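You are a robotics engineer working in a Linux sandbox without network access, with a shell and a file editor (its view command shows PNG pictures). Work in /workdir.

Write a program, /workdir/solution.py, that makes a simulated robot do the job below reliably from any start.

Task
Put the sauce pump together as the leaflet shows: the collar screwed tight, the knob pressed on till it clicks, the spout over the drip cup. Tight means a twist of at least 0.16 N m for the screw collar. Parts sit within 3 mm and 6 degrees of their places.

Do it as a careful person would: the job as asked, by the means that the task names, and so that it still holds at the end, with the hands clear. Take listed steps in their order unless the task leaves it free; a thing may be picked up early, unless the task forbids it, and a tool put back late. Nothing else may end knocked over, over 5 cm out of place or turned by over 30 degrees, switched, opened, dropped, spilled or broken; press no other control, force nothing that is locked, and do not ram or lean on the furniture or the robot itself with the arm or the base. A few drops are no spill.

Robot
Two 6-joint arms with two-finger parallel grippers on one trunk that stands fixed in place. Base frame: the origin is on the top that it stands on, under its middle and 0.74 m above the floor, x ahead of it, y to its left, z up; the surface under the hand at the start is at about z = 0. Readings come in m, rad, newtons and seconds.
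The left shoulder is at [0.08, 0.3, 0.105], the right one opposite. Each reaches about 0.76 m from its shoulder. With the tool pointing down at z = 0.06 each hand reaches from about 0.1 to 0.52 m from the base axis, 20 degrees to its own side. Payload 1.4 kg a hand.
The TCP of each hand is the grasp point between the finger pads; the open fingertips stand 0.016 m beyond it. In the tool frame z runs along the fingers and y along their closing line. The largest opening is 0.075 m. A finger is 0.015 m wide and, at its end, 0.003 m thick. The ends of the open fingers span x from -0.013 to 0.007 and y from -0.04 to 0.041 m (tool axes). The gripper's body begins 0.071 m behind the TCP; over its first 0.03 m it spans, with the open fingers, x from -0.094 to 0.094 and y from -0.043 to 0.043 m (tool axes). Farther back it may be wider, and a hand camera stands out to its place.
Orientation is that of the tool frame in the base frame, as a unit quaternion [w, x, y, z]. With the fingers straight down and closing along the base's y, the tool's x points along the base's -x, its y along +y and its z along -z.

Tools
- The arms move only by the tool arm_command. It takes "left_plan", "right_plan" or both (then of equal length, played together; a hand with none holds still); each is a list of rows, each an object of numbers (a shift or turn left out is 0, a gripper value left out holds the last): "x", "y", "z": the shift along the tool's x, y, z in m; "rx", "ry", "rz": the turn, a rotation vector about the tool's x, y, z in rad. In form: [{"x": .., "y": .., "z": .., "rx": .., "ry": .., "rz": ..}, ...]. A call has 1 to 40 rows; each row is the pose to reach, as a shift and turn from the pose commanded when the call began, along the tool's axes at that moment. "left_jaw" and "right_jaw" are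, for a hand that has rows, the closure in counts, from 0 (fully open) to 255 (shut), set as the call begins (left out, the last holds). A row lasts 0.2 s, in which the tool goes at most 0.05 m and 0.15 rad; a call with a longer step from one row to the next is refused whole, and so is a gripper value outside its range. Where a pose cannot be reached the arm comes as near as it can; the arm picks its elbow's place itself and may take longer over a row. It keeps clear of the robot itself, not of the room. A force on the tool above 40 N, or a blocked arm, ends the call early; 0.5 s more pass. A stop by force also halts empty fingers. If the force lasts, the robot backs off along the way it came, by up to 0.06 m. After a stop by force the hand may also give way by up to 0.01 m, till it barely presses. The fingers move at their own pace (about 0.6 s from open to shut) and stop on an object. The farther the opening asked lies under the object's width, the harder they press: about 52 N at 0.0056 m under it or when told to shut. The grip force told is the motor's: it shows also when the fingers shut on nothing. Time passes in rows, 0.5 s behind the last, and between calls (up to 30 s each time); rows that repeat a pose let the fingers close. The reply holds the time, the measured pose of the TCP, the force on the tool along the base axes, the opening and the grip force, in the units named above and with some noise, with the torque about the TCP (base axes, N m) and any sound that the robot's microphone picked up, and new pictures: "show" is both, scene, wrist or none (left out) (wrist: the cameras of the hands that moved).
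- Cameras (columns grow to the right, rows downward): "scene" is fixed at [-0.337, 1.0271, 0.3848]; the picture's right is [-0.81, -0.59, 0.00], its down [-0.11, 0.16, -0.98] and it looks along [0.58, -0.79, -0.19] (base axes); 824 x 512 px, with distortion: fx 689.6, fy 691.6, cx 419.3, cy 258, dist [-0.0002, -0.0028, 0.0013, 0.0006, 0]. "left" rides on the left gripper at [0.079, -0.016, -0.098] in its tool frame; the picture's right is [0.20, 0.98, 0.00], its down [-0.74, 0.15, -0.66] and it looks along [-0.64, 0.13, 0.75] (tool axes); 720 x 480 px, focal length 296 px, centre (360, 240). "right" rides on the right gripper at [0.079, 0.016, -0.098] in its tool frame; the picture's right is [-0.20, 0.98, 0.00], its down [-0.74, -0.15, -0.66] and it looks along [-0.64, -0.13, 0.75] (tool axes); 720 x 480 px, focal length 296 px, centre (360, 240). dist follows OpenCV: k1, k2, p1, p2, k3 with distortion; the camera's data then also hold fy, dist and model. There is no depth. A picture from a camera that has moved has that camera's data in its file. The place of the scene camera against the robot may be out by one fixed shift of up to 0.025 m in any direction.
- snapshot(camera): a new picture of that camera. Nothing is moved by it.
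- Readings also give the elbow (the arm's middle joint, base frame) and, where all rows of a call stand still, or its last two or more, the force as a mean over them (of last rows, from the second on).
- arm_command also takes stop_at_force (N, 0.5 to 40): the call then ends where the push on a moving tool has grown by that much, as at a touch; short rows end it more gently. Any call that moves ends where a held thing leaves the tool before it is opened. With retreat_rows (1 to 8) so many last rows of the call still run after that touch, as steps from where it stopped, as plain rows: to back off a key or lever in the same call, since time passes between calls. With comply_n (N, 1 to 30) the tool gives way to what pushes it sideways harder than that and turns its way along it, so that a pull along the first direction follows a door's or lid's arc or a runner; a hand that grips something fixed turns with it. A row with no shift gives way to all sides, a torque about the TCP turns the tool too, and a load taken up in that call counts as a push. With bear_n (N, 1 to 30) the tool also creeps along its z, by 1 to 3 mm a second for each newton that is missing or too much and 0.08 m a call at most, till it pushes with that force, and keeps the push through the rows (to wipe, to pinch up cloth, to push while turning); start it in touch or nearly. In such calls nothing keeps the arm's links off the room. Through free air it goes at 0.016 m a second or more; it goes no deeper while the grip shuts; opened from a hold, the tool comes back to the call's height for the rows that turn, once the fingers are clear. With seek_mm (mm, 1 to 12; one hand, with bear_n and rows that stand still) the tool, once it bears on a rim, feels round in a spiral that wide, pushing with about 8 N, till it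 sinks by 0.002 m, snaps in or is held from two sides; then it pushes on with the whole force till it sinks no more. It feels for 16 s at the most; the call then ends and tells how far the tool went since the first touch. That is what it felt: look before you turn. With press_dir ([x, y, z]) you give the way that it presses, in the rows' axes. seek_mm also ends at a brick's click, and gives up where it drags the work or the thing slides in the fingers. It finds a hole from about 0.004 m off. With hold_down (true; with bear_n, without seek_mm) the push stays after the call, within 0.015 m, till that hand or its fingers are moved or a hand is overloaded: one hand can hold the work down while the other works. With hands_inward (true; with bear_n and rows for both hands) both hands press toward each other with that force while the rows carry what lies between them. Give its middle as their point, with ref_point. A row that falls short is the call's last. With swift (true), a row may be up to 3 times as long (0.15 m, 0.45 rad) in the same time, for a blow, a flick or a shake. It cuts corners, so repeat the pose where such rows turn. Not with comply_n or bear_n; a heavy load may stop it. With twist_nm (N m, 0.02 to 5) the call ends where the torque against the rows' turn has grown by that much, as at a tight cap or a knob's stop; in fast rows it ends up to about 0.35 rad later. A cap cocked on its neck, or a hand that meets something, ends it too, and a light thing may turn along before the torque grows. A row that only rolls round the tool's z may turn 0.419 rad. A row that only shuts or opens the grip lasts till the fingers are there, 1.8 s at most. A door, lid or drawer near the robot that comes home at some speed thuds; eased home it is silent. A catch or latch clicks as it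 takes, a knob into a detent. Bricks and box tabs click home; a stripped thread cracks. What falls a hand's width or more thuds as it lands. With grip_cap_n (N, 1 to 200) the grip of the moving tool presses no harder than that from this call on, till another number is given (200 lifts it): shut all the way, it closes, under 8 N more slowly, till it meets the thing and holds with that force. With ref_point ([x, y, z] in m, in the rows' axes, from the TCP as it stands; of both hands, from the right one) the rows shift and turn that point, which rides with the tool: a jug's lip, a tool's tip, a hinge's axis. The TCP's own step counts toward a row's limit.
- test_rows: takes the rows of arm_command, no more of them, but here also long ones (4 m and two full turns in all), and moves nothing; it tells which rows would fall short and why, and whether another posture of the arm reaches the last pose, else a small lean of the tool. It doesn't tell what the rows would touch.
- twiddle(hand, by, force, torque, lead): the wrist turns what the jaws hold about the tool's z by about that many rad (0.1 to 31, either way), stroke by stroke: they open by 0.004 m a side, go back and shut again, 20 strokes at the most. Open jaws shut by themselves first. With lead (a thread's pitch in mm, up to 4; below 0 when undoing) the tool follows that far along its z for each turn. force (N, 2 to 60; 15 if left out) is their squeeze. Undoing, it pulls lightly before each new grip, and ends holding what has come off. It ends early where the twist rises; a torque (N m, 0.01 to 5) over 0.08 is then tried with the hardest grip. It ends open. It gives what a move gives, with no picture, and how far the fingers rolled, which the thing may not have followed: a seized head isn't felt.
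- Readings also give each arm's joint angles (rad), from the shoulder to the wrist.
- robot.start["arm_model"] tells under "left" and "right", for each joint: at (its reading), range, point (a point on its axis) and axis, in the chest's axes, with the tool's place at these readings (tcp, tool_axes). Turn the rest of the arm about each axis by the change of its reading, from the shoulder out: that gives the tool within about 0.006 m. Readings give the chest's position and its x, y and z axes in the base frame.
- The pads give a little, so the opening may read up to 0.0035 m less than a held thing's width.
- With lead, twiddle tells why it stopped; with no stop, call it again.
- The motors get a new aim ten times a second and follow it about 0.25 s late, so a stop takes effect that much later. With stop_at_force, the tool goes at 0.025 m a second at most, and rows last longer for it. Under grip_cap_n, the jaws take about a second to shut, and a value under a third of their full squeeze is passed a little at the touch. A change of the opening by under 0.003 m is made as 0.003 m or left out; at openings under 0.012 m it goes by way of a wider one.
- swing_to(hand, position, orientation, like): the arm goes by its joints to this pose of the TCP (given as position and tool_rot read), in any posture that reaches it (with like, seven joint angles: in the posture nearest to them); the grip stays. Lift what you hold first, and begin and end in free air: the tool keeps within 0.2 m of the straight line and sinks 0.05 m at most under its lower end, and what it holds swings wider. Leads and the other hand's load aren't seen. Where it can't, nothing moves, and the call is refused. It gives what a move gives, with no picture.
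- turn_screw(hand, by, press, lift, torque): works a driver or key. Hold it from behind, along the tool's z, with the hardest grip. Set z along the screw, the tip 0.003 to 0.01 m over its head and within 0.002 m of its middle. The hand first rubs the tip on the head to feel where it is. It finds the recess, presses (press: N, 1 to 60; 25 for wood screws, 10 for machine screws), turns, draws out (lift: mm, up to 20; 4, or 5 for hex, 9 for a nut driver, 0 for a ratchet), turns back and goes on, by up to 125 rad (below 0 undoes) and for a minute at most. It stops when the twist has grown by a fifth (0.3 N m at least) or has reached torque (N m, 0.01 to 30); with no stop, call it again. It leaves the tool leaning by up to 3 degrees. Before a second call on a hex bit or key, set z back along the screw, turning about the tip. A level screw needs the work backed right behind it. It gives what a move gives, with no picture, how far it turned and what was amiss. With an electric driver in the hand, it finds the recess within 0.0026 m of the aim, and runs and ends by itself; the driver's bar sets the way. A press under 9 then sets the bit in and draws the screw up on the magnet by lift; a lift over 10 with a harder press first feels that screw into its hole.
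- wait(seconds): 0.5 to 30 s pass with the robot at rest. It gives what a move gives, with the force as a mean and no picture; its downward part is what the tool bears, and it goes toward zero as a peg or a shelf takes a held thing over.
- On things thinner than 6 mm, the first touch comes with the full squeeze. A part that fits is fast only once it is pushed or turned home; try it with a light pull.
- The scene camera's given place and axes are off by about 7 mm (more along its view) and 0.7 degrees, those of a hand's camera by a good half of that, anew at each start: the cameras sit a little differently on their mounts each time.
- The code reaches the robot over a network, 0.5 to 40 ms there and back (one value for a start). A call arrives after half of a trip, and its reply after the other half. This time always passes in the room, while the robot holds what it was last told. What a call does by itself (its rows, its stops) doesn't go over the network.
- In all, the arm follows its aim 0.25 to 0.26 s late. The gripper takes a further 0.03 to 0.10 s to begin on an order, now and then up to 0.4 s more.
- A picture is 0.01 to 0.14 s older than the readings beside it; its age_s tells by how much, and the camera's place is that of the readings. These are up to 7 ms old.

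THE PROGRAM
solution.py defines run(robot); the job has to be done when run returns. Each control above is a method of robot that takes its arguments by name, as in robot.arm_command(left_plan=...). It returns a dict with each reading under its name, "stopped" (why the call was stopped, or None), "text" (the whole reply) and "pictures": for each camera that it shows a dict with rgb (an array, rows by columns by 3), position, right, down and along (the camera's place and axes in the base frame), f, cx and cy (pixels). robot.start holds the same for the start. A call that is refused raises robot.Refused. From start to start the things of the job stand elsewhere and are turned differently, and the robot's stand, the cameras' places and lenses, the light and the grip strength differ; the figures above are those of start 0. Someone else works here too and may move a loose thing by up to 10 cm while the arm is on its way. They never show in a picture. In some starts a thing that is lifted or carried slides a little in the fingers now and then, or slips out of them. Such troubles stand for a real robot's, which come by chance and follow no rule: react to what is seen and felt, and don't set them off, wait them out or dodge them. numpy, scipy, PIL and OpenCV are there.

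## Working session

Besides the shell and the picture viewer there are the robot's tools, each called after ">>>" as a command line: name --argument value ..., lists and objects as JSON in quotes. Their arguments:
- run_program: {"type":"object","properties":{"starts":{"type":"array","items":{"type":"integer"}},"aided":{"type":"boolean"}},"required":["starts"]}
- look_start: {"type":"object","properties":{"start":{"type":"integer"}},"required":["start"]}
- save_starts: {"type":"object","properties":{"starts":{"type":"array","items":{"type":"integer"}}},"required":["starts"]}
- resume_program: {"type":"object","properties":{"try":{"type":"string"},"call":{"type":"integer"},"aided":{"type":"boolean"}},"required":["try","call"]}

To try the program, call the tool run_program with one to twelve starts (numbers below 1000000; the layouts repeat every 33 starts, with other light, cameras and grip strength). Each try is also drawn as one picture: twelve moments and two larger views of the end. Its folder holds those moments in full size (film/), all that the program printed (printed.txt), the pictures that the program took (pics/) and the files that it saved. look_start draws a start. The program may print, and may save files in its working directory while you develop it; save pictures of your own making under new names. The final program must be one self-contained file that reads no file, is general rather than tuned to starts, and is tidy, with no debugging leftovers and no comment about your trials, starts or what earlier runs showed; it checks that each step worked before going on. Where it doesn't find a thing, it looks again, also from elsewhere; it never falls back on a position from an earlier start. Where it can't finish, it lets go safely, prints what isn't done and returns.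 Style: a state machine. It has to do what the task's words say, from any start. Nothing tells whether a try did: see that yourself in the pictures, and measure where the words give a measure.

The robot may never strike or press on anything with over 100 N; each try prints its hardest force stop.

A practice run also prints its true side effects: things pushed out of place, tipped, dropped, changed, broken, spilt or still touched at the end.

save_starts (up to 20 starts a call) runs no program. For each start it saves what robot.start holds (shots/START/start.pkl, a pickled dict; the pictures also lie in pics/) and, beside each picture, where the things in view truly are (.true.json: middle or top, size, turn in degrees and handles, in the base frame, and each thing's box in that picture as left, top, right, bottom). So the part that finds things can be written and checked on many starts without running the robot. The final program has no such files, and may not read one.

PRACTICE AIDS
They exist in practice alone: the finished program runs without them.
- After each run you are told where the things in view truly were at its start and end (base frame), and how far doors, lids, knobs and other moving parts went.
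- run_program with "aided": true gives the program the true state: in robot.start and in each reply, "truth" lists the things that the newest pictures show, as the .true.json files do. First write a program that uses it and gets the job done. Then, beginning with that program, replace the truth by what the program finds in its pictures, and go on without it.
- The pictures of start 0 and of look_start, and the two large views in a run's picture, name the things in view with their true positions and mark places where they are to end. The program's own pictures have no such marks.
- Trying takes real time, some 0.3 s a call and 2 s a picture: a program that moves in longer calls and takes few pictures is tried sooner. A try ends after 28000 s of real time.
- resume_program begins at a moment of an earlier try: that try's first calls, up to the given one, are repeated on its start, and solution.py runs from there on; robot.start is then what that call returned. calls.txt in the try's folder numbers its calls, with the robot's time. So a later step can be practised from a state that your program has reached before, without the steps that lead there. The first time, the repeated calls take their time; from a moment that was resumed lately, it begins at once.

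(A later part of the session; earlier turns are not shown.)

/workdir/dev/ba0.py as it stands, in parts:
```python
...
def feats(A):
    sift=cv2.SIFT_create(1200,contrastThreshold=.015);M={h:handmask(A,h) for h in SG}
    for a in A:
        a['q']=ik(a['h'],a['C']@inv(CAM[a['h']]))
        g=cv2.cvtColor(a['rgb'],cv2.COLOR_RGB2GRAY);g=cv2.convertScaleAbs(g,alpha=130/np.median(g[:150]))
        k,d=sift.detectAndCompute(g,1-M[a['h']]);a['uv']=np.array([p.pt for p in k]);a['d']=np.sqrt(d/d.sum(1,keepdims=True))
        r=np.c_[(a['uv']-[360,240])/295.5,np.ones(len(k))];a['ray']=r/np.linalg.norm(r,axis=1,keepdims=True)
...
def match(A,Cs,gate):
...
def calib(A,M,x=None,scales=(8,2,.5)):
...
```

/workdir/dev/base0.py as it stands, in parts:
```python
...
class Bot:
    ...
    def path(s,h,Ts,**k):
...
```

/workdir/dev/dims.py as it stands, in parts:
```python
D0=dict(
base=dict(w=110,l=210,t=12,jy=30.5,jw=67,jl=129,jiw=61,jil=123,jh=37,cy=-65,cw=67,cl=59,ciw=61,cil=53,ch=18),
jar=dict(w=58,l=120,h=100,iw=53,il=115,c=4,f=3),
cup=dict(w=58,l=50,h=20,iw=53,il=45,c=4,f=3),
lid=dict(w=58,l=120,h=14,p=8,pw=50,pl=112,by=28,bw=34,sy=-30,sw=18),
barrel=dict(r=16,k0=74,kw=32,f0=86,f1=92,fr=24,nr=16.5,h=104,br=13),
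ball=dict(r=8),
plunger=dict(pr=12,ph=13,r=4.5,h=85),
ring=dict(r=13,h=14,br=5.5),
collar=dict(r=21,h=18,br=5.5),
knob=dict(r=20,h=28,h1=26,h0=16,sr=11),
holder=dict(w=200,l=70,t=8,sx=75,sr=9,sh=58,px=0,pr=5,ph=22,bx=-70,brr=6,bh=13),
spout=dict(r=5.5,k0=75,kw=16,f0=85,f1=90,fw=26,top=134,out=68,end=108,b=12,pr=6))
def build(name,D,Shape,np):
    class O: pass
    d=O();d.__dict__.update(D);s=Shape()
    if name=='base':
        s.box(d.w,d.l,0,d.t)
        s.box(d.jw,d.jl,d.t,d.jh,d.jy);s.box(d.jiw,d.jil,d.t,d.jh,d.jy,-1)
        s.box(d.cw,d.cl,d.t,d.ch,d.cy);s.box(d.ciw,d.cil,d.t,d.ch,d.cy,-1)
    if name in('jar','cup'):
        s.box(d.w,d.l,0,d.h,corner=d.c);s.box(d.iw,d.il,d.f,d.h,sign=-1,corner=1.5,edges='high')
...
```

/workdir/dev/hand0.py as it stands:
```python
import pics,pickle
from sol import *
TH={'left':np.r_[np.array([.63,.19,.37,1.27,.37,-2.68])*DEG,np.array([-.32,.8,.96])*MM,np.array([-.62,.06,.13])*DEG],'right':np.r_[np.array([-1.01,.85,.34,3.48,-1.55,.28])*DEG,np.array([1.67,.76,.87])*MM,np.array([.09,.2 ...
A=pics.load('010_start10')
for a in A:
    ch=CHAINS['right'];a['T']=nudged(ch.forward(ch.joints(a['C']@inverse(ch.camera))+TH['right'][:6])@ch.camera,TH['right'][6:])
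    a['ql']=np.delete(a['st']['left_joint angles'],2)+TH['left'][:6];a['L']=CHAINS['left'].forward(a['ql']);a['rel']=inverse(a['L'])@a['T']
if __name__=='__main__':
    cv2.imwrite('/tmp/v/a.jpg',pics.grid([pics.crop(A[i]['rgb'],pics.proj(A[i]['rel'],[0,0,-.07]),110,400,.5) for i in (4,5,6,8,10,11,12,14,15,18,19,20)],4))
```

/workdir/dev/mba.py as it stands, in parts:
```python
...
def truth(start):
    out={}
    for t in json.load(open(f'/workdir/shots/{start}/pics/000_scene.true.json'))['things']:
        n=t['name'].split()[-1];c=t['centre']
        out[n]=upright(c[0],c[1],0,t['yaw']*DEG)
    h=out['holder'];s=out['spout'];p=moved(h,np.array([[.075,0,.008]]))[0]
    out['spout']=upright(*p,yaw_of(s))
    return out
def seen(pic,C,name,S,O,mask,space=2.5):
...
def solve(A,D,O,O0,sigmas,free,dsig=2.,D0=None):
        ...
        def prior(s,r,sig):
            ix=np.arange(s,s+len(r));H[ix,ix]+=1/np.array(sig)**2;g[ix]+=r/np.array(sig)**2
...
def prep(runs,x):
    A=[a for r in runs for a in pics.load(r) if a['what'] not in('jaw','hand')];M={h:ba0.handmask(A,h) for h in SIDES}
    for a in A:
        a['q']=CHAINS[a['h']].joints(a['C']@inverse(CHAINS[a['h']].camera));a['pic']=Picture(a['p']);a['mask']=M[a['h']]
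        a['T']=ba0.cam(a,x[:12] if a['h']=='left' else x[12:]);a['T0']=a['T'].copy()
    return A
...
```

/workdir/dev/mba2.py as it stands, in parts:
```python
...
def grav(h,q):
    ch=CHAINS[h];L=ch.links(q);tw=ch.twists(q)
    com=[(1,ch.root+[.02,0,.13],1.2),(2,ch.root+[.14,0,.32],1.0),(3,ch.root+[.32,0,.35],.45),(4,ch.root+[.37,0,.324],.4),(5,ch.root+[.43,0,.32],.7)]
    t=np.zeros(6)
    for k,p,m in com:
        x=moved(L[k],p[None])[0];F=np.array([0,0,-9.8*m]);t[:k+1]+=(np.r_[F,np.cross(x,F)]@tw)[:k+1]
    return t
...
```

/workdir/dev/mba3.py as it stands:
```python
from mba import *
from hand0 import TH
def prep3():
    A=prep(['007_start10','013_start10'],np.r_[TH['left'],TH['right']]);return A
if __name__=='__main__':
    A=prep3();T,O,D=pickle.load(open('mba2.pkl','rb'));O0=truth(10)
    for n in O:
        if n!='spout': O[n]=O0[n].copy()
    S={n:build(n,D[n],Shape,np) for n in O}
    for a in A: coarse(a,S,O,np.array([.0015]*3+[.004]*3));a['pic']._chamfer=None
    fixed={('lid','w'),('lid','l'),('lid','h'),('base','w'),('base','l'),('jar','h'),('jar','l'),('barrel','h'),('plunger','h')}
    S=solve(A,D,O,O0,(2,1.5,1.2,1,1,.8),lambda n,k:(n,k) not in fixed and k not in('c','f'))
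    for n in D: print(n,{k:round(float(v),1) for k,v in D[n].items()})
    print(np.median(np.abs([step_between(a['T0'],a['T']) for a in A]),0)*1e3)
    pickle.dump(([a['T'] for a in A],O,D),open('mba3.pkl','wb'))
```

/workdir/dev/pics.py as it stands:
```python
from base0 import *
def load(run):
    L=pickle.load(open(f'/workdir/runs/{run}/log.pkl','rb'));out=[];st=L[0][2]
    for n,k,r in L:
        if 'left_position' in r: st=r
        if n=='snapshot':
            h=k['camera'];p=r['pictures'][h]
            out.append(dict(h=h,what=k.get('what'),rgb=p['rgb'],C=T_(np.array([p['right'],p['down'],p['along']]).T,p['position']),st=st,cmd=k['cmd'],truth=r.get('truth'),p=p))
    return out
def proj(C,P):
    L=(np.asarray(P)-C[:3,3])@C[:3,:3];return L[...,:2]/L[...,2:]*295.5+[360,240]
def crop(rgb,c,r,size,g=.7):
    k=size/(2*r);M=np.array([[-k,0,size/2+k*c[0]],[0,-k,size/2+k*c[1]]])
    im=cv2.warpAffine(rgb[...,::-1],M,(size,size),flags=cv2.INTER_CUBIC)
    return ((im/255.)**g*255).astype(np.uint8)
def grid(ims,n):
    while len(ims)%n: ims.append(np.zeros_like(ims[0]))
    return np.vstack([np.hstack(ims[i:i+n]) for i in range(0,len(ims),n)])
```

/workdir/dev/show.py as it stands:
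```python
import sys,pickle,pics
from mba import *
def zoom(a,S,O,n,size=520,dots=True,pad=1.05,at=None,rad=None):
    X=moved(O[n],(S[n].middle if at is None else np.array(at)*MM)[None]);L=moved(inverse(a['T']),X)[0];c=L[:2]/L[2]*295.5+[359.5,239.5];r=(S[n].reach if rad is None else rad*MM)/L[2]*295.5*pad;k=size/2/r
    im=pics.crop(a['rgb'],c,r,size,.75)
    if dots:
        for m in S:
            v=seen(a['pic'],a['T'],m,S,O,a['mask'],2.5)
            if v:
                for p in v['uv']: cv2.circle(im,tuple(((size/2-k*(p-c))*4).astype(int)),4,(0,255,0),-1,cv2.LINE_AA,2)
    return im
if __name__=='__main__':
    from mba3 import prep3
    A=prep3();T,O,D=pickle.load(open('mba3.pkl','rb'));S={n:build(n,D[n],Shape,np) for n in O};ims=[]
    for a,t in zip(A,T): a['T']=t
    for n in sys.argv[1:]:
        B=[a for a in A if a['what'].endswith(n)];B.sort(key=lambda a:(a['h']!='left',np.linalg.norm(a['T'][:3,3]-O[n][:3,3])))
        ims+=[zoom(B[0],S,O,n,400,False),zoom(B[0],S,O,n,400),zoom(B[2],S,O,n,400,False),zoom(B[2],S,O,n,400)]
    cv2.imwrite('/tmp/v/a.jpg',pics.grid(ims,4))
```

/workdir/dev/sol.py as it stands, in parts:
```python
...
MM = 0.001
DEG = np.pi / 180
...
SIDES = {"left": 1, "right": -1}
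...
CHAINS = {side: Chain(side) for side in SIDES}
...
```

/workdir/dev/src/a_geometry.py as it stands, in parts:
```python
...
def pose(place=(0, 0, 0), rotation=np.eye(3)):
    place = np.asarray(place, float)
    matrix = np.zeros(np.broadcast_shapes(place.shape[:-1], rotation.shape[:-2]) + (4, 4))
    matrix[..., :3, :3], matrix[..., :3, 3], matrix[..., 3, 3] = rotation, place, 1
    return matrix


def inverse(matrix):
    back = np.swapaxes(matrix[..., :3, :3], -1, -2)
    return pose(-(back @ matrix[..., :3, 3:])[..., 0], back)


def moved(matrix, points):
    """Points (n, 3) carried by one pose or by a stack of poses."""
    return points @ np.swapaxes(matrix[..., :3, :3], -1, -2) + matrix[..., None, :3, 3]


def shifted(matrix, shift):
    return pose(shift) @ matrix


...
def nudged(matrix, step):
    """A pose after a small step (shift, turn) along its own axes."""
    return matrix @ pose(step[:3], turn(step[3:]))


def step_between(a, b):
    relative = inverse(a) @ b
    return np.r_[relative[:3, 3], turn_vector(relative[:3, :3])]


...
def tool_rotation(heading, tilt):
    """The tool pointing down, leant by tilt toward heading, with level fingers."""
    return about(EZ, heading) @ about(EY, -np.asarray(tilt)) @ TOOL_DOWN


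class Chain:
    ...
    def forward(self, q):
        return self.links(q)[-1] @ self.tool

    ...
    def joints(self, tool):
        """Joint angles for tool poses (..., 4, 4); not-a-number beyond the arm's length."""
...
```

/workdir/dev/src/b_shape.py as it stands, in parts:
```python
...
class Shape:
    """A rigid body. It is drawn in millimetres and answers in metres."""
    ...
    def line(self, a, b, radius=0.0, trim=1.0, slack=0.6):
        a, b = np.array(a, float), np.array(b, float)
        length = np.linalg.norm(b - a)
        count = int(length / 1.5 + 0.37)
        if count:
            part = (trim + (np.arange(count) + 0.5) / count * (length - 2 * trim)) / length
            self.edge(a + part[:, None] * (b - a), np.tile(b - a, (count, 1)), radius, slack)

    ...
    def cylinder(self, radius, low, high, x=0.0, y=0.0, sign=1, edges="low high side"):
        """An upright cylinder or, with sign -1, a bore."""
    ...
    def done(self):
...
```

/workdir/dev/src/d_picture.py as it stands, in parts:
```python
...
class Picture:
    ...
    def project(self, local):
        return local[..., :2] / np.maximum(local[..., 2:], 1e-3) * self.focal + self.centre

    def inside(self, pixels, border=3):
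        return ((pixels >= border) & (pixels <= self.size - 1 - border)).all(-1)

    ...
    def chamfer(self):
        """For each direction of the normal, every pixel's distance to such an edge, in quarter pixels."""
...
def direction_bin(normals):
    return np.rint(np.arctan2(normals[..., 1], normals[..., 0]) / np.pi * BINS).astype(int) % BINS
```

View /tmp/v/a.jpg

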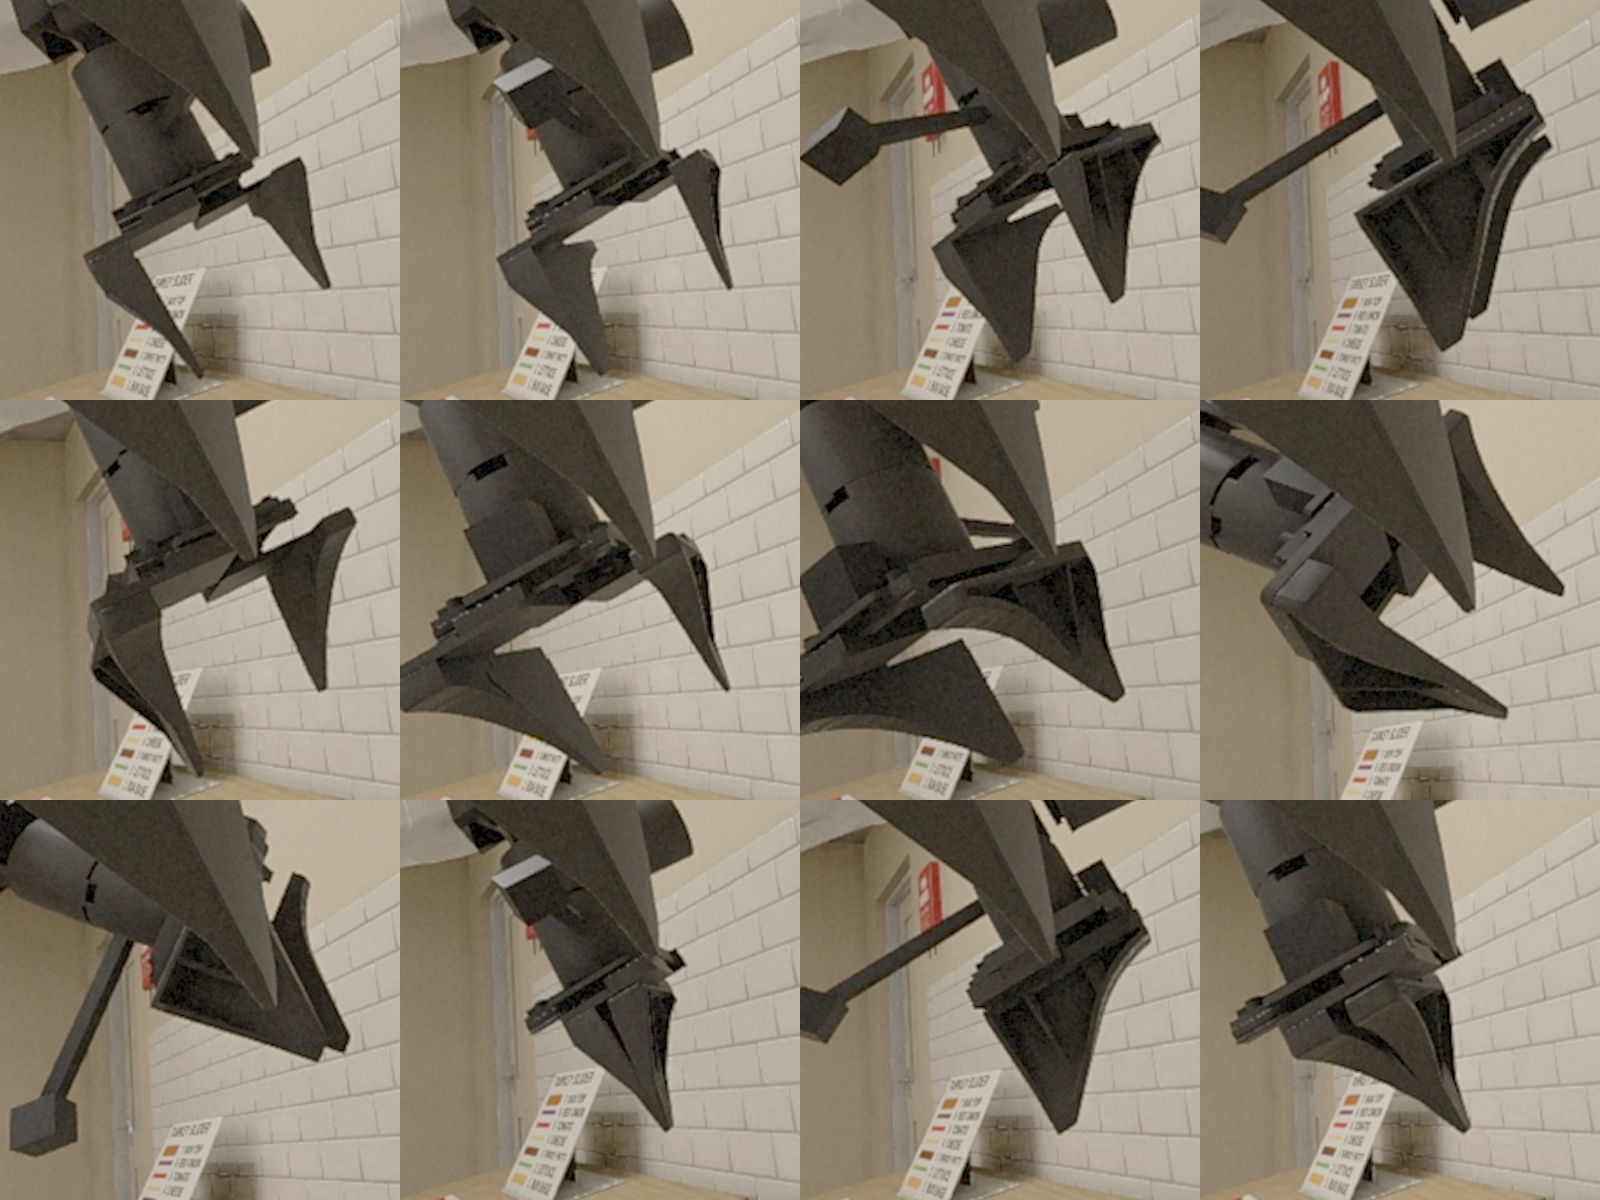

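```bash
cd /workdir/dev; cat > cal2.py <<'E'
import sys,pickle,time,pics,ba0
from sol import *
import fba
from hand0 import TH
np.set_printoptions(precision=2,suppress=True,linewidth=190)
A=[a for r in('007_start10','013_start10','008_start10','009_start10') for a in pics.load(r) if a['what'] not in('jaw','hand') and a['what'][:1]!='j']
ba0.feats(A);x=np.r_[TH['left'],TH['right']]
C=[ba0.cam(a,TH[a['h']]) for a in A];rng=np.random.default_rng(0);M=[];C=np.array(C)
for i in range(len(A)):
    near=np.argsort(np.linalg.norm(C[:,:3,3]-C[i,:3,3],axis=1)*3+np.linalg.norm(C[:,:3,2]-C[i,:3,2],axis=1))
    oth=[j for j in near if A[j]['h']!=A[i]['h']]
    for j in set(near[1:9])|set(rng.choice(near[9:60],8))|set(oth[:6]):
        M+=[(i,j,a,b) for _,_,a,b in ba0.match([A[j],A[i]],[C[j],C[i]],12)]
print(len(M),sum(A[m[0]]['h']!=A[m[1]]['h'] for m in M))
M=[(i,j,a[:60],b[:60]) for i,j,a,b in M]
x,C,r,sd=ba0.calib(A,M,x,(3,1));print(np.percentile(np.abs(r),[25,50,75,90]))
for k in (0,12): print(np.degrees(x[k:k+6]),x[k+6:k+9]*1e3,np.degrees(x[k+9:k+12]))
pickle.dump(x,open('cal10.pkl','wb'))
E
OMP_NUM_THREADS=2 python cal2.py; python -c "
import pickle,numpy as np
x=pickle.load(open('cal_008_start10.pkl','rb'))
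for k in (0,12): print(np.degrees(x[k:k+6]).round(2),(x[k+6:k+9]*1e3).round(1),np.degrees(x[k+9:k+12]).round(2))"
sed -i "s/np.r_\[TH\['left'\],TH\['right'\]\]/pickle.load(open('cal10.pkl','rb'))/; s/T,O,D=pickle.load(open('mba2.pkl','rb'));O0=truth(10)/T,O,D=pickle.load(open('mba2.pkl','rb'));O0=truth(10);D=copy.deepcopy(D0)/" mba3.py
python - <<'E'
s=open('/workdir/dev/dims.py').read()
i=s.index('def build')
s='''D0=dict(
base=dict(w=110,l=210,t=12,jy=30,jw=68,jl=130,jiw=63,jil=125,jh=37,cy=-68,cw=68,cl=60,ciw=63,cil=55,ch=18),
jar=dict(w=58,l=120,h=100,iw=53,il=115,c=4,f=3),
cup=dict(w=58,l=50,h=20,iw=53,il=45,c=4,f=3),
lid=dict(w=58,l=120,h=14,p=8,pw=50,pl=112,by=22,bw=35,sy=-34,sw=18),
barrel=dict(r=15.5,k0=76,kw=32.6,f0=86,f1=92,fr=24,nr=15.5,h=104,br=13),
ball=dict(r=8),
plunger=dict(pr=12,ph=12,r=4,h=85),
ring=dict(r=13,h=14,br=5.5),
collar=dict(r=21,h=18,br=5.5),
knob=dict(r=20,h=28,h1=25,h0=14,sr=12),
holder=dict(w=200,l=70,t=6,sx=75,sr=8.5,sh=58,px=0,pr=5,ph=28,bx=-69,brr=6,bh=14),
spout=dict(r=5.8,k0=76,kw=16.5,f0=86,f1=92,fw=26,top=134,out=66,end=111,b=11,pr=5.8))
'''+s[i:]
open('/workdir/dev/dims.py','w').write(s)
E
OMP_NUM_THREADS=2 python mba3.py; sed -i 's/B\[2\]/B[min(2,len(B)-1)]/g' show.py; python show.py barrel plunger knob collar
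```

```text
2894 822
[0.22 0.5  0.98 2.15]
[ 0.91  0.44  0.65  0.86  0.47 -2.66] [0.23 1.18 0.25] [-0.61  0.03  0.16]
[-1.18  1.08  0.34  3.36 -1.52  0.27] [1.28 1.23 0.12] [0.07 0.33 0.26]
[ 1.07  0.5   1.1   0.53  0.85 -2.21] [0.6 0.3 0.5] [-0.61 -0.07  0.03]
[-0.97  1.47  1.    2.42 -1.37  0.49] [ 1.1  0.5 -1.5] [-0.02  0.36  0.3 ]
{'base': (0.47, 0.6), 'jar': (0.57, 0.47), 'cup': (0.44, 0.7), 'lid': (0.66, 0.47), 'barrel': (0.55, 0.56), 'ball': (0.57, 0.78), 'plunger': (0.43, 0.74), 'ring': (0.22, 0.84), 'spout': (0.43, 0.72), 'collar': (0.37, 0.74), 'knob': (0.38, 0.85), 'holder': (0.47, 0.75)}
base {'w': 110.0, 'l': 210.0, 't': 11.7, 'jy': 29.9, 'jw': 67.6, 'jl': 130.6, 'jiw': 63.5, 'jil': 127.2, 'jh': 36.5, 'cy': -69.4, 'cw': 67.8, 'cl': 60.2, 'ciw': 64.0, 'cil': 57.7, 'ch': 17.7}
jar {'w': 57.8, 'l': 120.0, 'h': 100.0, 'iw': 53.1, 'il': 115.1, 'c': 4.0, 'f': 3.0}
cup {'w': 57.1, 'l': 49.2, 'h': 19.0, 'iw': 52.8, 'il': 43.8, 'c': 4.0, 'f': 3.0}
lid {'w': 58.0, 'l': 120.0, 'h': 14.0, 'p': 8.0, 'pw': 50.1, 'pl': 111.2, 'by': 22.3, 'bw': 34.8, 'sy': -33.8, 'sw': 17.7}
barrel {'r': 15.4, 'k0': 76.5, 'kw': 33.3, 'f0': 86.6, 'f1': 92.4, 'fr': 23.8, 'nr': 15.4, 'h': 104.0, 'br': 13.2}
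ball {'r': 7.7}
plunger {'pr': 12.0, 'ph': 12.4, 'r': 3.7, 'h': 85.0}
ring {'r': 13.3, 'h': 13.8, 'br': 4.2}
collar {'r': 20.7, 'h': 17.2, 'br': 5.6}
knob {'r': 19.7, 'h': 28.0, 'h1': 24.2, 'h0': 13.2, 'sr': 13.2}
holder {'w': 199.5, 'l': 69.9, 't': 5.9, 'sx': 75.4, 'sr': 9.1, 'sh': 58.3, 'px': 0.4, 'pr': 2.5, 'ph': 28.8, 'bx': -68.5, 'brr': 4.4, 'bh': 14.6}
spout {'r': 5.9, 'k0': 76.2, 'kw': 16.9, 'f0': 86.4, 'f1': 91.6, 'fw': 25.5, 'top': 132.9, 'out': 66.6, 'end': 111.9, 'b': 10.7, 'pr': 5.8}
[1.84 1.76 1.72 5.14 7.06 6.27]
```

View /tmp/v/a.jpg

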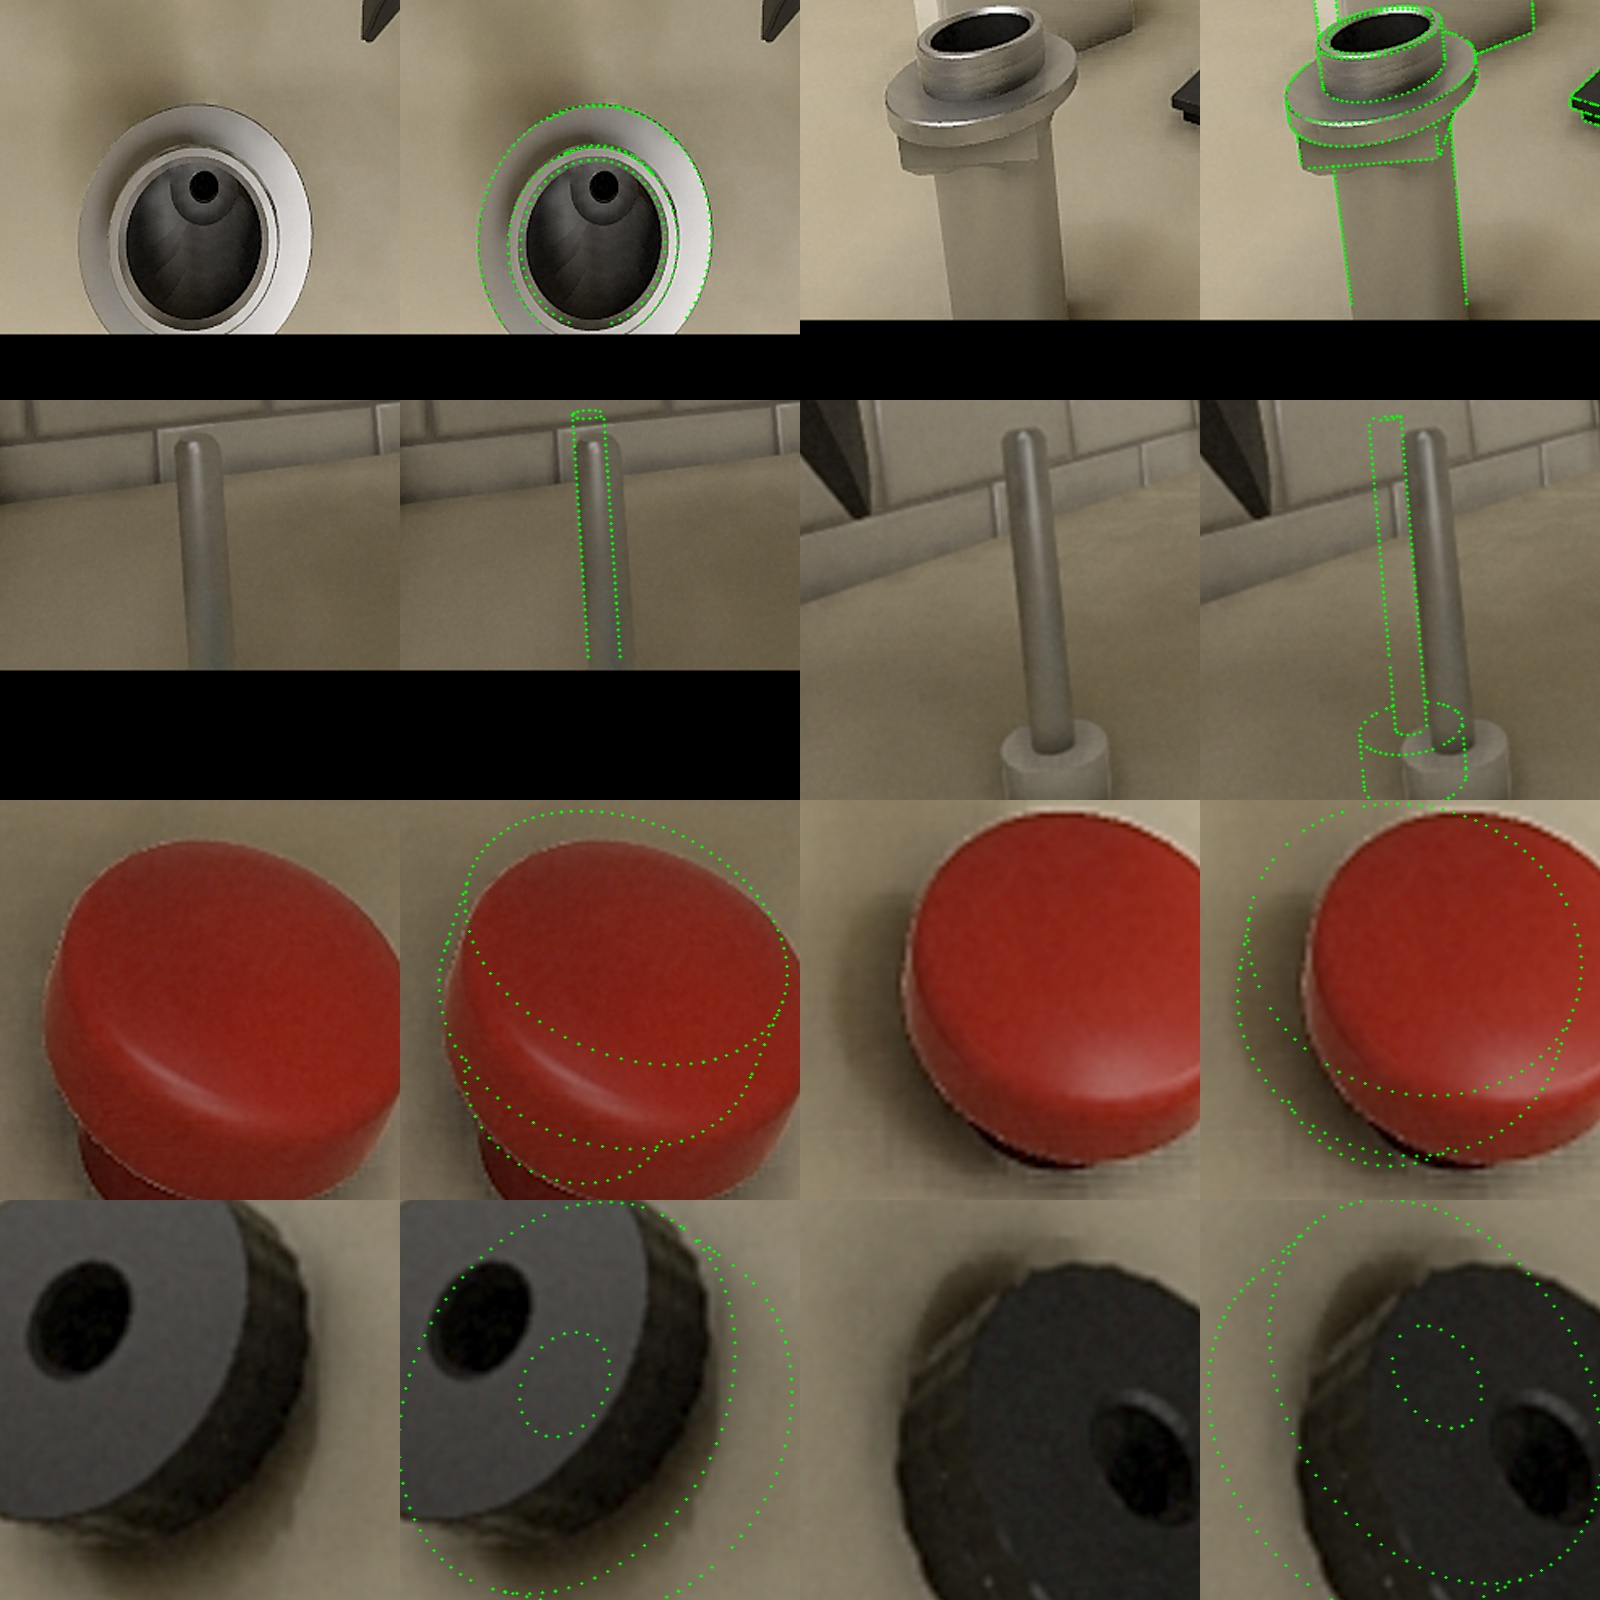

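```bash
cd /workdir/dev; cat > loc.py <<'E'
from mba import *
A=prep(['007_start10','013_start10','008_start10'],pickle.load(open('cal10.pkl','rb')))
O=truth(10);del O['spring'],O['leaflet'];S={n:build(n,D0[n],Shape,np) for n in O};rng=np.random.default_rng(0);out={}
for h in SIDES:
  for n in O:
    V=[(a,seen(a['pic'],a['T'],n,S,O,a['mask'],4)) for a in A if a['h']==h and np.linalg.norm(a['T'][:3,3]-O[n][:3,3])<.42]
    V=[(a,v) for a,v in V if v and len(v['k'])>15]
    if len(V)<3: continue
    mu=np.zeros(3);sd=np.ones(3)*.008
    for w in (5,4,3,2.5,2,1.5,1.5,1.5):
        d=mu+rng.normal(size=(400,3))*sd;sc=0
        for a,v in V:
            uv=np.rint(a['pic'].project(moved(inverse(a['T']),v['X'][None]+d[:,None]))).astype(int).clip(0,[719,479])
            sc=sc+np.exp(-(a['pic'].chamfer()[direction_bin(v['n']),uv[...,1],uv[...,0]]/4/w)**2/2).mean(1)/len(V)
        e=d[np.argsort(-sc)[:25]];mu=e.mean(0);sd=e.std(0)*1.2+1e-4
    print(h,n,len(V),O[n][:2,3].round(3),mu/MM,sc.max().round(2));out[h,n]=mu
pickle.dump(out,open('loc.pkl','wb'))
E
OMP_NUM_THREADS=2 python loc.py
```

```text
left base 40 [0.34 0.04] [-11.24  -2.41  -2.37] 0.55
left jar 26 [0.38 0.39] [-6.01 -1.22 -0.41] 0.65
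left cup 17 [0.17 0.11] [-10.56   0.91  -0.05] 0.57
left lid 41 [0.4  0.23] [-8.65 -1.86 -2.23] 0.67
left barrel 20 [0.23 0.26] [-7.08  0.58 -0.45] 0.58
left ball 28 [0.46 0.17] [-8.97 -3.09 -3.66] 0.72
left collar 4 [ 0.14 -0.23] [-17.29   0.65   1.01] 0.64
left knob 7 [ 0.18 -0.1 ] [-14.72   0.89   0.25] 0.75
left holder 8 [ 0.4  -0.22] [-13.89  -1.82  -2.03] 0.62
right base 18 [0.34 0.04] [-11.82   0.56   0.74] 0.52
right cup 10 [0.17 0.11] [-12.56   2.27   5.72] 0.54
right lid 4 [0.4  0.23] [-12.46  -3.07  -0.84] 0.58
right ball 5 [0.46 0.17] [-13.32  -3.97  -0.86] 0.51
right plunger 23 [ 0.52 -0.24] [-15.69  -2.95  -3.21] 0.62
right ring 25 [ 0.4  -0.38] [-18.39  -2.76  -2.86] 0.68
right spout 34 [ 0.4  -0.29] [-7.86 -2.39 -3.7 ] 0.43
right collar 12 [ 0.14 -0.23] [-16.59   1.07   4.61] 0.64
right knob 17 [ 0.18 -0.1 ] [-16.13   2.11   3.5 ] 0.67
right holder 37 [ 0.4  -0.22] [-16.54  -1.02  -0.77] 0.5
```

```bash
cd /workdir/dev; cat > mba3.py <<'E'
from mba import *
from mba2 import grav
from scipy.optimize import least_squares
def model(a,th):
    ch=CHAINS[a['h']];B=pose(ch.root)@nudged(np.eye(4),th[12:18])@pose(-ch.root)
    return B@nudged(ch.forward(a['q']+th[:6]+th[18:24]*a['tau'])@ch.camera,th[6:12])
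SG=np.r_[[.04]*6,[.002]*3,[.006]*3,[.02]*3,[.02,.02,1e-6],1e-6,.003,.003,.01,.02,.02]
def fitkin(A,h):
    B=[a for a in A if a['h']==h and a['n']>100]
    W=[np.linalg.cholesky(np.linalg.inv(np.linalg.inv(a['H']/4+np.eye(6))+np.diag([.0005]*3+[.002]*3)**2)).T for a in B]
    r=least_squares(lambda th:np.concatenate([w@step_between(a['T'],model(a,th*SG)) for a,w in zip(B,W)]+[th]),np.zeros(24),loss='cauchy')
    th=r.x*SG;print(h,'off',th[:6]/DEG,'mount',th[6:9]/MM,th[9:12]/DEG,'base',th[12:15]/MM,th[15:18]/DEG,'flex',th[18:]*1e3,'med',np.median(np.abs(r.fun)))
    return th
def prep3():
    A=prep(['007_start10','013_start10','008_start10'],pickle.load(open('cal10.pkl','rb')))
    for a in A: a['tau']=grav(a['h'],a['q'])
    return A
if __name__=='__main__':
    A=prep3();O=truth(10);del O['spring'],O['leaflet'];O0=copy.deepcopy(O);D=copy.deepcopy(D0);loc=pickle.load(open('loc.pkl','rb'))
    for h in SIDES:
        N=[n for g,n in loc if g==h and n!='spout'];P=np.array([O[n][:3,3] for n in N]);Q=P+[loc[h,n] for n in N]
        R=Rotation.align_vectors(P-P.mean(0),Q-Q.mean(0))[0].as_matrix();G=pose(P.mean(0)-R@Q.mean(0),R)
        for a in A:
            if a['h']==h: a['T0']=G@a['T0'];a['T']=a['T0'].copy()
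    O['spout']=shifted(O['spout'],(.006,0,0))
    fixed={('lid','w'),('lid','l'),('lid','h'),('base','w'),('base','l'),('jar','h'),('jar','l'),('barrel','h'),('plunger','h')}
    solve(A,D,O,O0,(3,2.5,2,1.5),lambda n,k:False);TH={}
    for it in range(2):
        for h in SIDES:
            TH[h]=th=fitkin(A,h)
            for a in A:
                if a['h']==h: a['T0']=model(a,th);a['T']=a['T0'].copy()
        S=solve(A,D,O,O0,(2,1.5,1.2,1,.8),lambda n,k:it and (n,k) not in fixed and k not in('c','f'))
    for n in D: print(n,{k:round(float(v),1) for k,v in D[n].items()})
    print(np.median(np.abs([step_between(a['T0'],a['T']) for a in A]),0)*1e3,step_between(O0['spout'],O['spout'])*1e3)
    pickle.dump(([a['T'] for a in A],O,D),open('mba3.pkl','wb'));pickle.dump(TH,open('th10.pkl','wb'))
E
OMP_NUM_THREADS=2 python mba3.py && python show.py plunger knob collar spout && echo drawn
```

```text
{'base': (0.61, 0.61), 'jar': (0.61, 0.5), 'cup': (0.61, 0.69), 'lid': (0.73, 0.47), 'barrel': (0.67, 0.6), 'ball': (0.74, 0.62), 'plunger': (0.73, 0.74), 'ring': (0.7, 0.65), 'spout': (0.64, 1.0), 'collar': (0.76, 0.49), 'knob': (0.74, 0.56), 'holder': (0.68, 0.69)}
left off [ 0.14  0.63 -0.3   1.06  0.47 -2.7 ] mount [ 0.03 -0.83  2.02] [-0.54  0.03  0.06] base [ 5.06 -0.24  0.25] [-0.09 -0.75  0.  ] flex [0.   0.46 1.01 5.08 8.65 5.62] med 0.709697368854203
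right off [-0.41  0.99 -0.18  3.47 -1.59  0.34] mount [ 1.25 -1.28  2.12] [0.06 0.34 0.09] base [14.36 -4.37 -2.53] [-0.21 -1.23 -0.  ] flex [-0.    0.5   0.36  5.14 10.54  3.82] med 0.7205177158107563
{'base': (0.54, 0.56), 'jar': (0.58, 0.41), 'cup': (0.53, 0.62), 'lid': (0.7, 0.37), 'barrel': (0.61, 0.49), 'ball': (0.69, 0.64), 'plunger': (0.64, 0.63), 'ring': (0.63, 0.65), 'spout': (0.52, 0.71), 'collar': (0.7, 0.46), 'knob': (0.64, 0.72), 'holder': (0.61, 0.54)}
left off [ 0.11  0.6  -0.22  0.97  0.48 -2.68] mount [-0.06 -0.9   2.32] [-0.49  0.04  0.08] base [ 5.17 -0.62  0.67] [-0.17 -0.79  0.  ] flex [-0.    0.42  1.2   6.05  9.45  8.18] med 0.61778895777662
right off [-0.36  0.91 -0.02  3.52 -1.54  0.39] mount [ 1.   -1.14  2.56] [0.16 0.34 0.1 ] base [14.25 -4.29 -2.5 ] [-0.14 -1.27 -0.  ] flex [ 0.    0.73 -0.27  6.31 12.97  5.07] med 0.6987679416322493
{'base': (0.51, 0.54), 'jar': (0.58, 0.41), 'cup': (0.44, 0.59), 'lid': (0.7, 0.33), 'barrel': (0.62, 0.47), 'ball': (0.72, 0.4), 'plunger': (0.68, 0.47), 'ring': (0.66, 0.52), 'spout': (0.57, 0.69), 'collar': (0.72, 0.39), 'knob': (0.69, 0.53), 'holder': (0.65, 0.5)}
base {'w': 110.0, 'l': 210.0, 't': 12.3, 'jy': 30.3, 'jw': 67.8, 'jl': 130.3, 'jiw': 63.6, 'jil': 126.1, 'jh': 37.1, 'cy': -66.7, 'cw': 67.7, 'cl': 60.1, 'ciw': 64.2, 'cil': 56.4, 'ch': 18.5}
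jar {'w': 57.8, 'l': 120.0, 'h': 100.0, 'iw': 52.9, 'il': 115.1, 'c': 4.0, 'f': 3.0}
cup {'w': 57.2, 'l': 49.0, 'h': 19.2, 'iw': 52.5, 'il': 46.7, 'c': 4.0, 'f': 3.0}
lid {'w': 58.0, 'l': 120.0, 'h': 14.0, 'p': 8.1, 'pw': 50.0, 'pl': 111.9, 'by': 22.2, 'bw': 34.8, 'sy': -34.0, 'sw': 17.7}
barrel {'r': 15.5, 'k0': 76.2, 'kw': 33.2, 'f0': 86.4, 'f1': 92.4, 'fr': 23.9, 'nr': 15.5, 'h': 104.0, 'br': 12.5}
ball {'r': 7.6}
plunger {'pr': 11.7, 'ph': 13.4, 'r': 4.8, 'h': 85.0}
ring {'r': 12.8, 'h': 13.1, 'br': 5.4}
collar {'r': 20.9, 'h': 17.4, 'br': 6.2}
knob {'r': 19.6, 'h': 28.0, 'h1': 24.5, 'h0': 14.7, 'sr': 11.9}
holder {'w': 200.1, 'l': 70.0, 't': 6.5, 'sx': 73.7, 'sr': 7.9, 'sh': 59.3, 'px': 0.1, 'pr': 6.3, 'ph': 26.3, 'bx': -70.0, 'brr': 6.3, 'bh': 14.4}
spout {'r': 6.3, 'k0': 75.5, 'kw': 16.0, 'f0': 86.0, 'f1': 91.4, 'fw': 26.9, 'top': 132.6, 'out': 63.3, 'end': 112.2, 'b': 12.3, 'pr': 6.0}
[0.42 0.44 0.51 1.48 1.53 1.34] [-0.41 13.03  0.75 55.3  23.74 -3.53]
drawn
```

```bash
cd /workdir/dev
cat > /tmp/s.py <<'E'
import sys;sys.path.insert(0,'/workdir/dev')
from mba3 import *
TH=pickle.load(open('/workdir/dev/th10.pkl','rb'))
for h in SIDES:
    ch=CHAINS[h]
    for p,hd,t in (((.4,.3,.13),0,0),((.35,.1,.06),-30,0),((.2,.3,.05),0,0),((.2,.55,.05),60,0),((.4,.05,.22),-35,25)):
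        T=pose((p[0],p[1]*ch.sign,p[2]),tool_rotation(hd*DEG*ch.sign,t*DEG));q=ch.joints(T);th=TH[h].copy();th[6:12]=0
        M=model(dict(h=h,q=q,tau=grav(h,q)),th)@inverse(ch.camera);print(h,p,(M[:3,3]-T[:3,3])/MM,step_between(T,M)[3:]/DEG)
E
python /tmp/s.py
```

```text
left (0.4, 0.3, 0.13) [0.53 2.26 1.21] [-0.29  1.16  2.8 ]
left (0.35, 0.1, 0.06) [2.72 4.72 0.86] [-0.85  1.17  2.79]
left (0.2, 0.3, 0.05) [0.45 2.43 1.59] [-0.3   1.01  2.8 ]
left (0.2, 0.55, 0.05) [ 0.68 -4.22 -1.3 ] [0.34 1.65 2.81]
left (0.4, 0.05, 0.22) [ 2.01  4.19 -1.55] [-0.74  1.48  2.94]
right (0.4, 0.3, 0.13) [-0.14 -1.52  1.57] [-1.41  3.44  0.8 ]
right (0.35, 0.1, 0.06) [  1.18 -10.75  -0.27] [-0.44  3.79  0.84]
right (0.2, 0.3, 0.05) [ 0.26 -0.44  1.99] [-1.41  3.19  0.8 ]
right (0.2, 0.55, 0.05) [10.61 10.45 -0.65] [-2.63  3.89  0.76]
right (0.4, 0.05, 0.22) [ -0.08 -10.12  -7.49] [-0.5   4.06  0.41]
```

View /tmp/v/a.jpg

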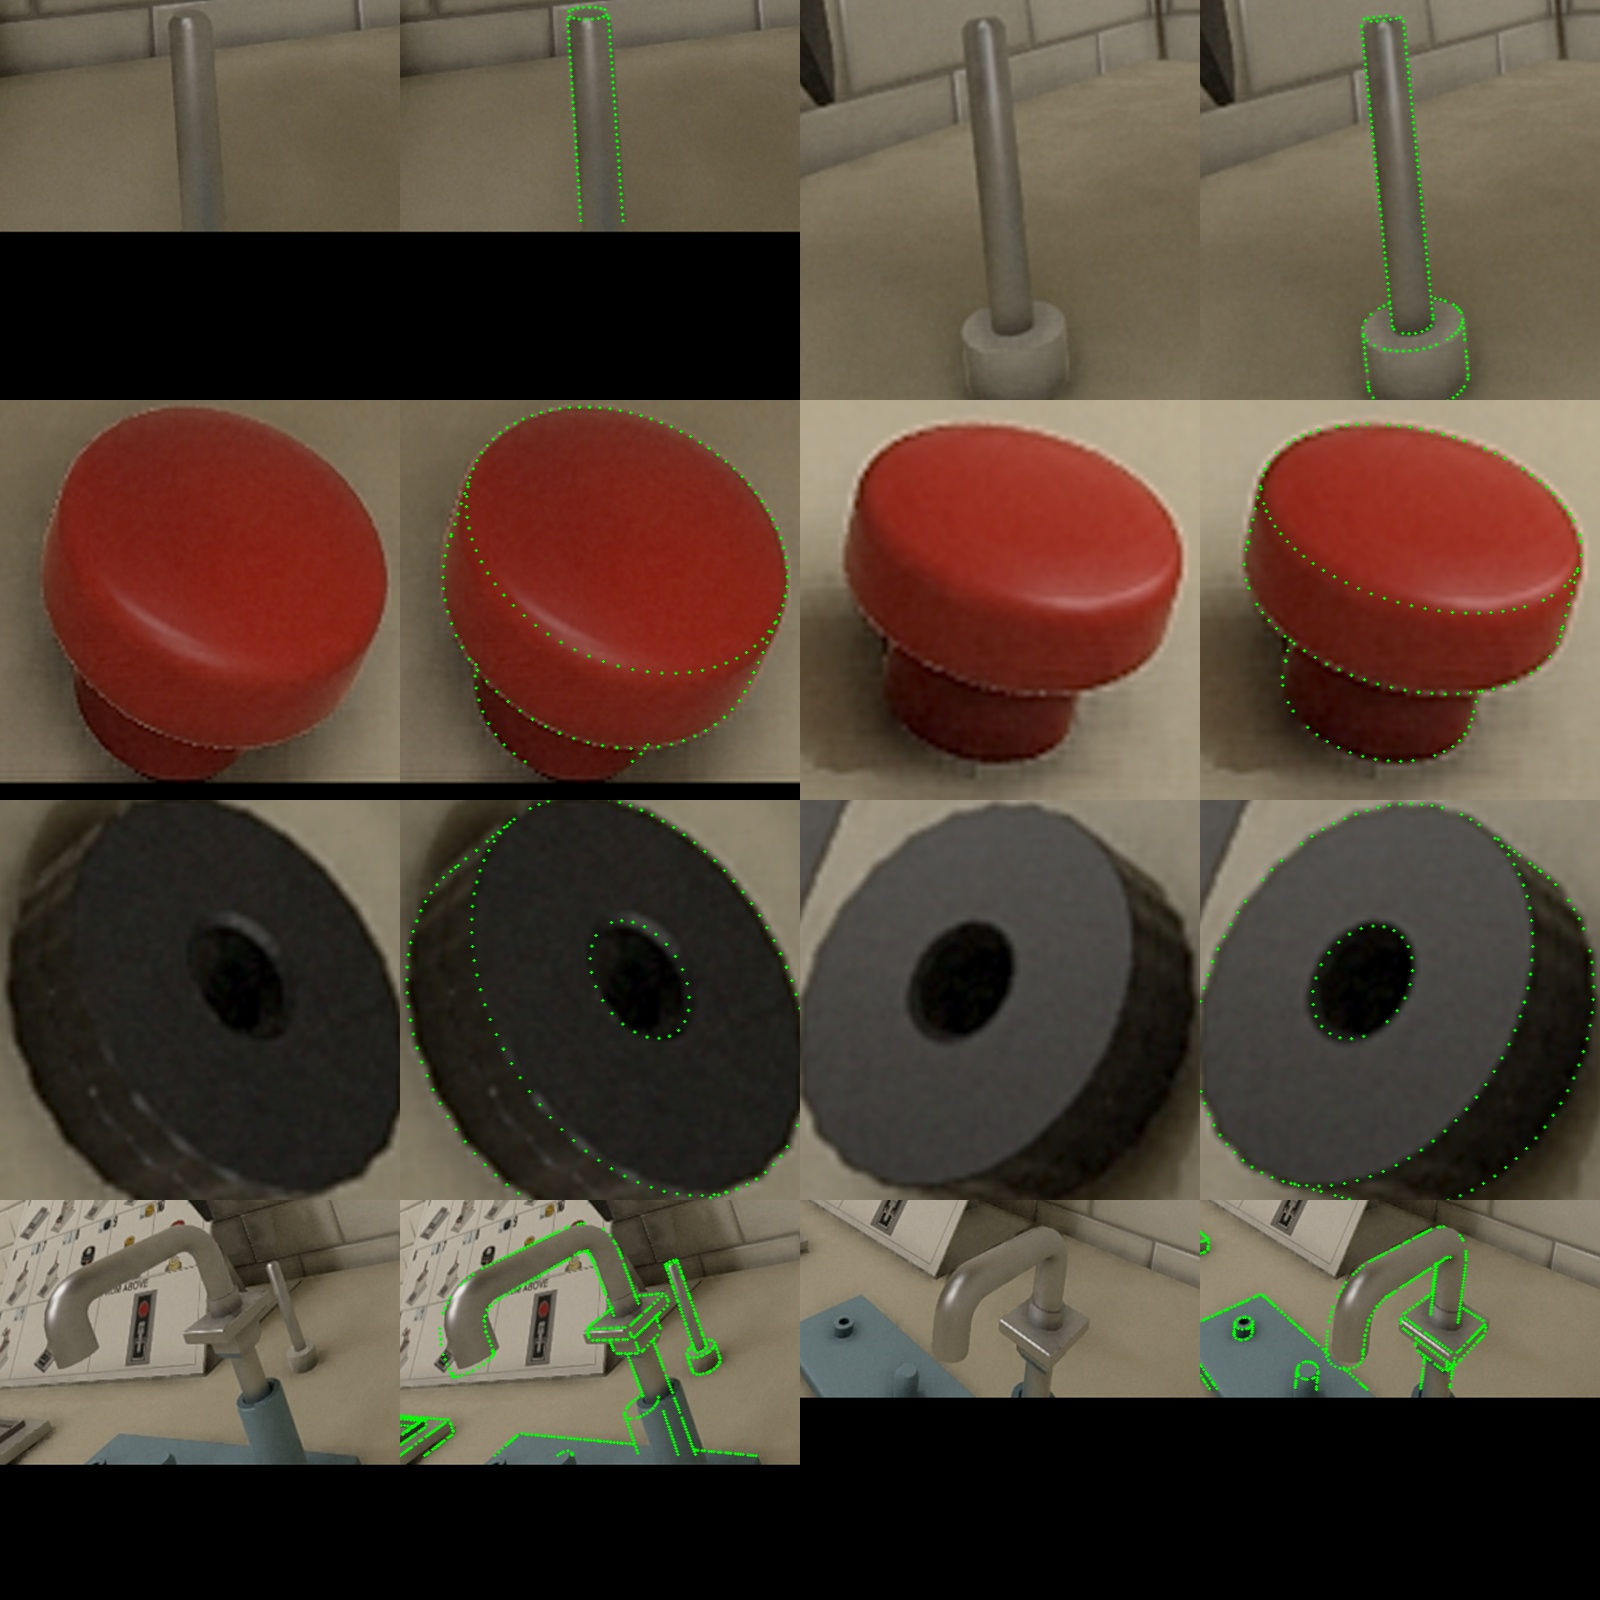

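```bash
cd /workdir/dev
cat > /tmp/s.py <<'E'
import sys;sys.path.insert(0,'/workdir/dev')
from show import *
from mba3 import prep3
A=prep3();T,O,D=pickle.load(open('mba3.pkl','rb'));S={n:build(n,D[n],Shape,np) for n in O};ims=[]
for a,t in zip(A,T): a['T']=t
print(moved(inverse(O['holder']),moved(O['spout'],np.array([[0,0,0],[0,0,.05]])))*1e3)
S['spring']=Shape();S['spring'].cylinder(12,0,62,edges='low high');S['spring'].done();O['spring']=truth(10)['spring']
B=[a for a in A if a['what'].endswith('spring')];B.sort(key=lambda a:np.linalg.norm(a['T'][:3,3]-O['spring'][:3,3]))
ims+=[zoom(b,S,O,'spring',400,i==1) for i,b in enumerate(B[:4])]
def best(n,at,k):
    X=moved(O[n],np.array([at])*MM);C=[]
    for a in A:
        L=moved(inverse(a['T']),X)[0];uv=a['pic'].project(L)
        if a['h']=='left' and L[2]>0 and a['pic'].inside(uv,25) and not a['mask'][int(uv[1]),int(uv[0])]: C.append((L[2],id(a),a))
    return [c[2] for c in sorted(C)[:k]]
for at in ((33,-36,30),(-33,-96,18)):
    for a in best('base',at,2): ims+=[zoom(a,S,O,'base',400,d,at=at,rad=22) for d in (0,1)]
for a in best('cup',(0,0,10),2): ims+=[zoom(a,S,O,'cup',400,d,pad=1.2) for d in (0,1)]
cv2.imwrite('/tmp/v/a.jpg',pics.grid(ims,4));print('ok')
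E
OMP_NUM_THREADS=2 python /tmp/s.py
```

```text
[[74.06 12.37  8.72]
 [75.14  9.56 58.63]]
ok
```

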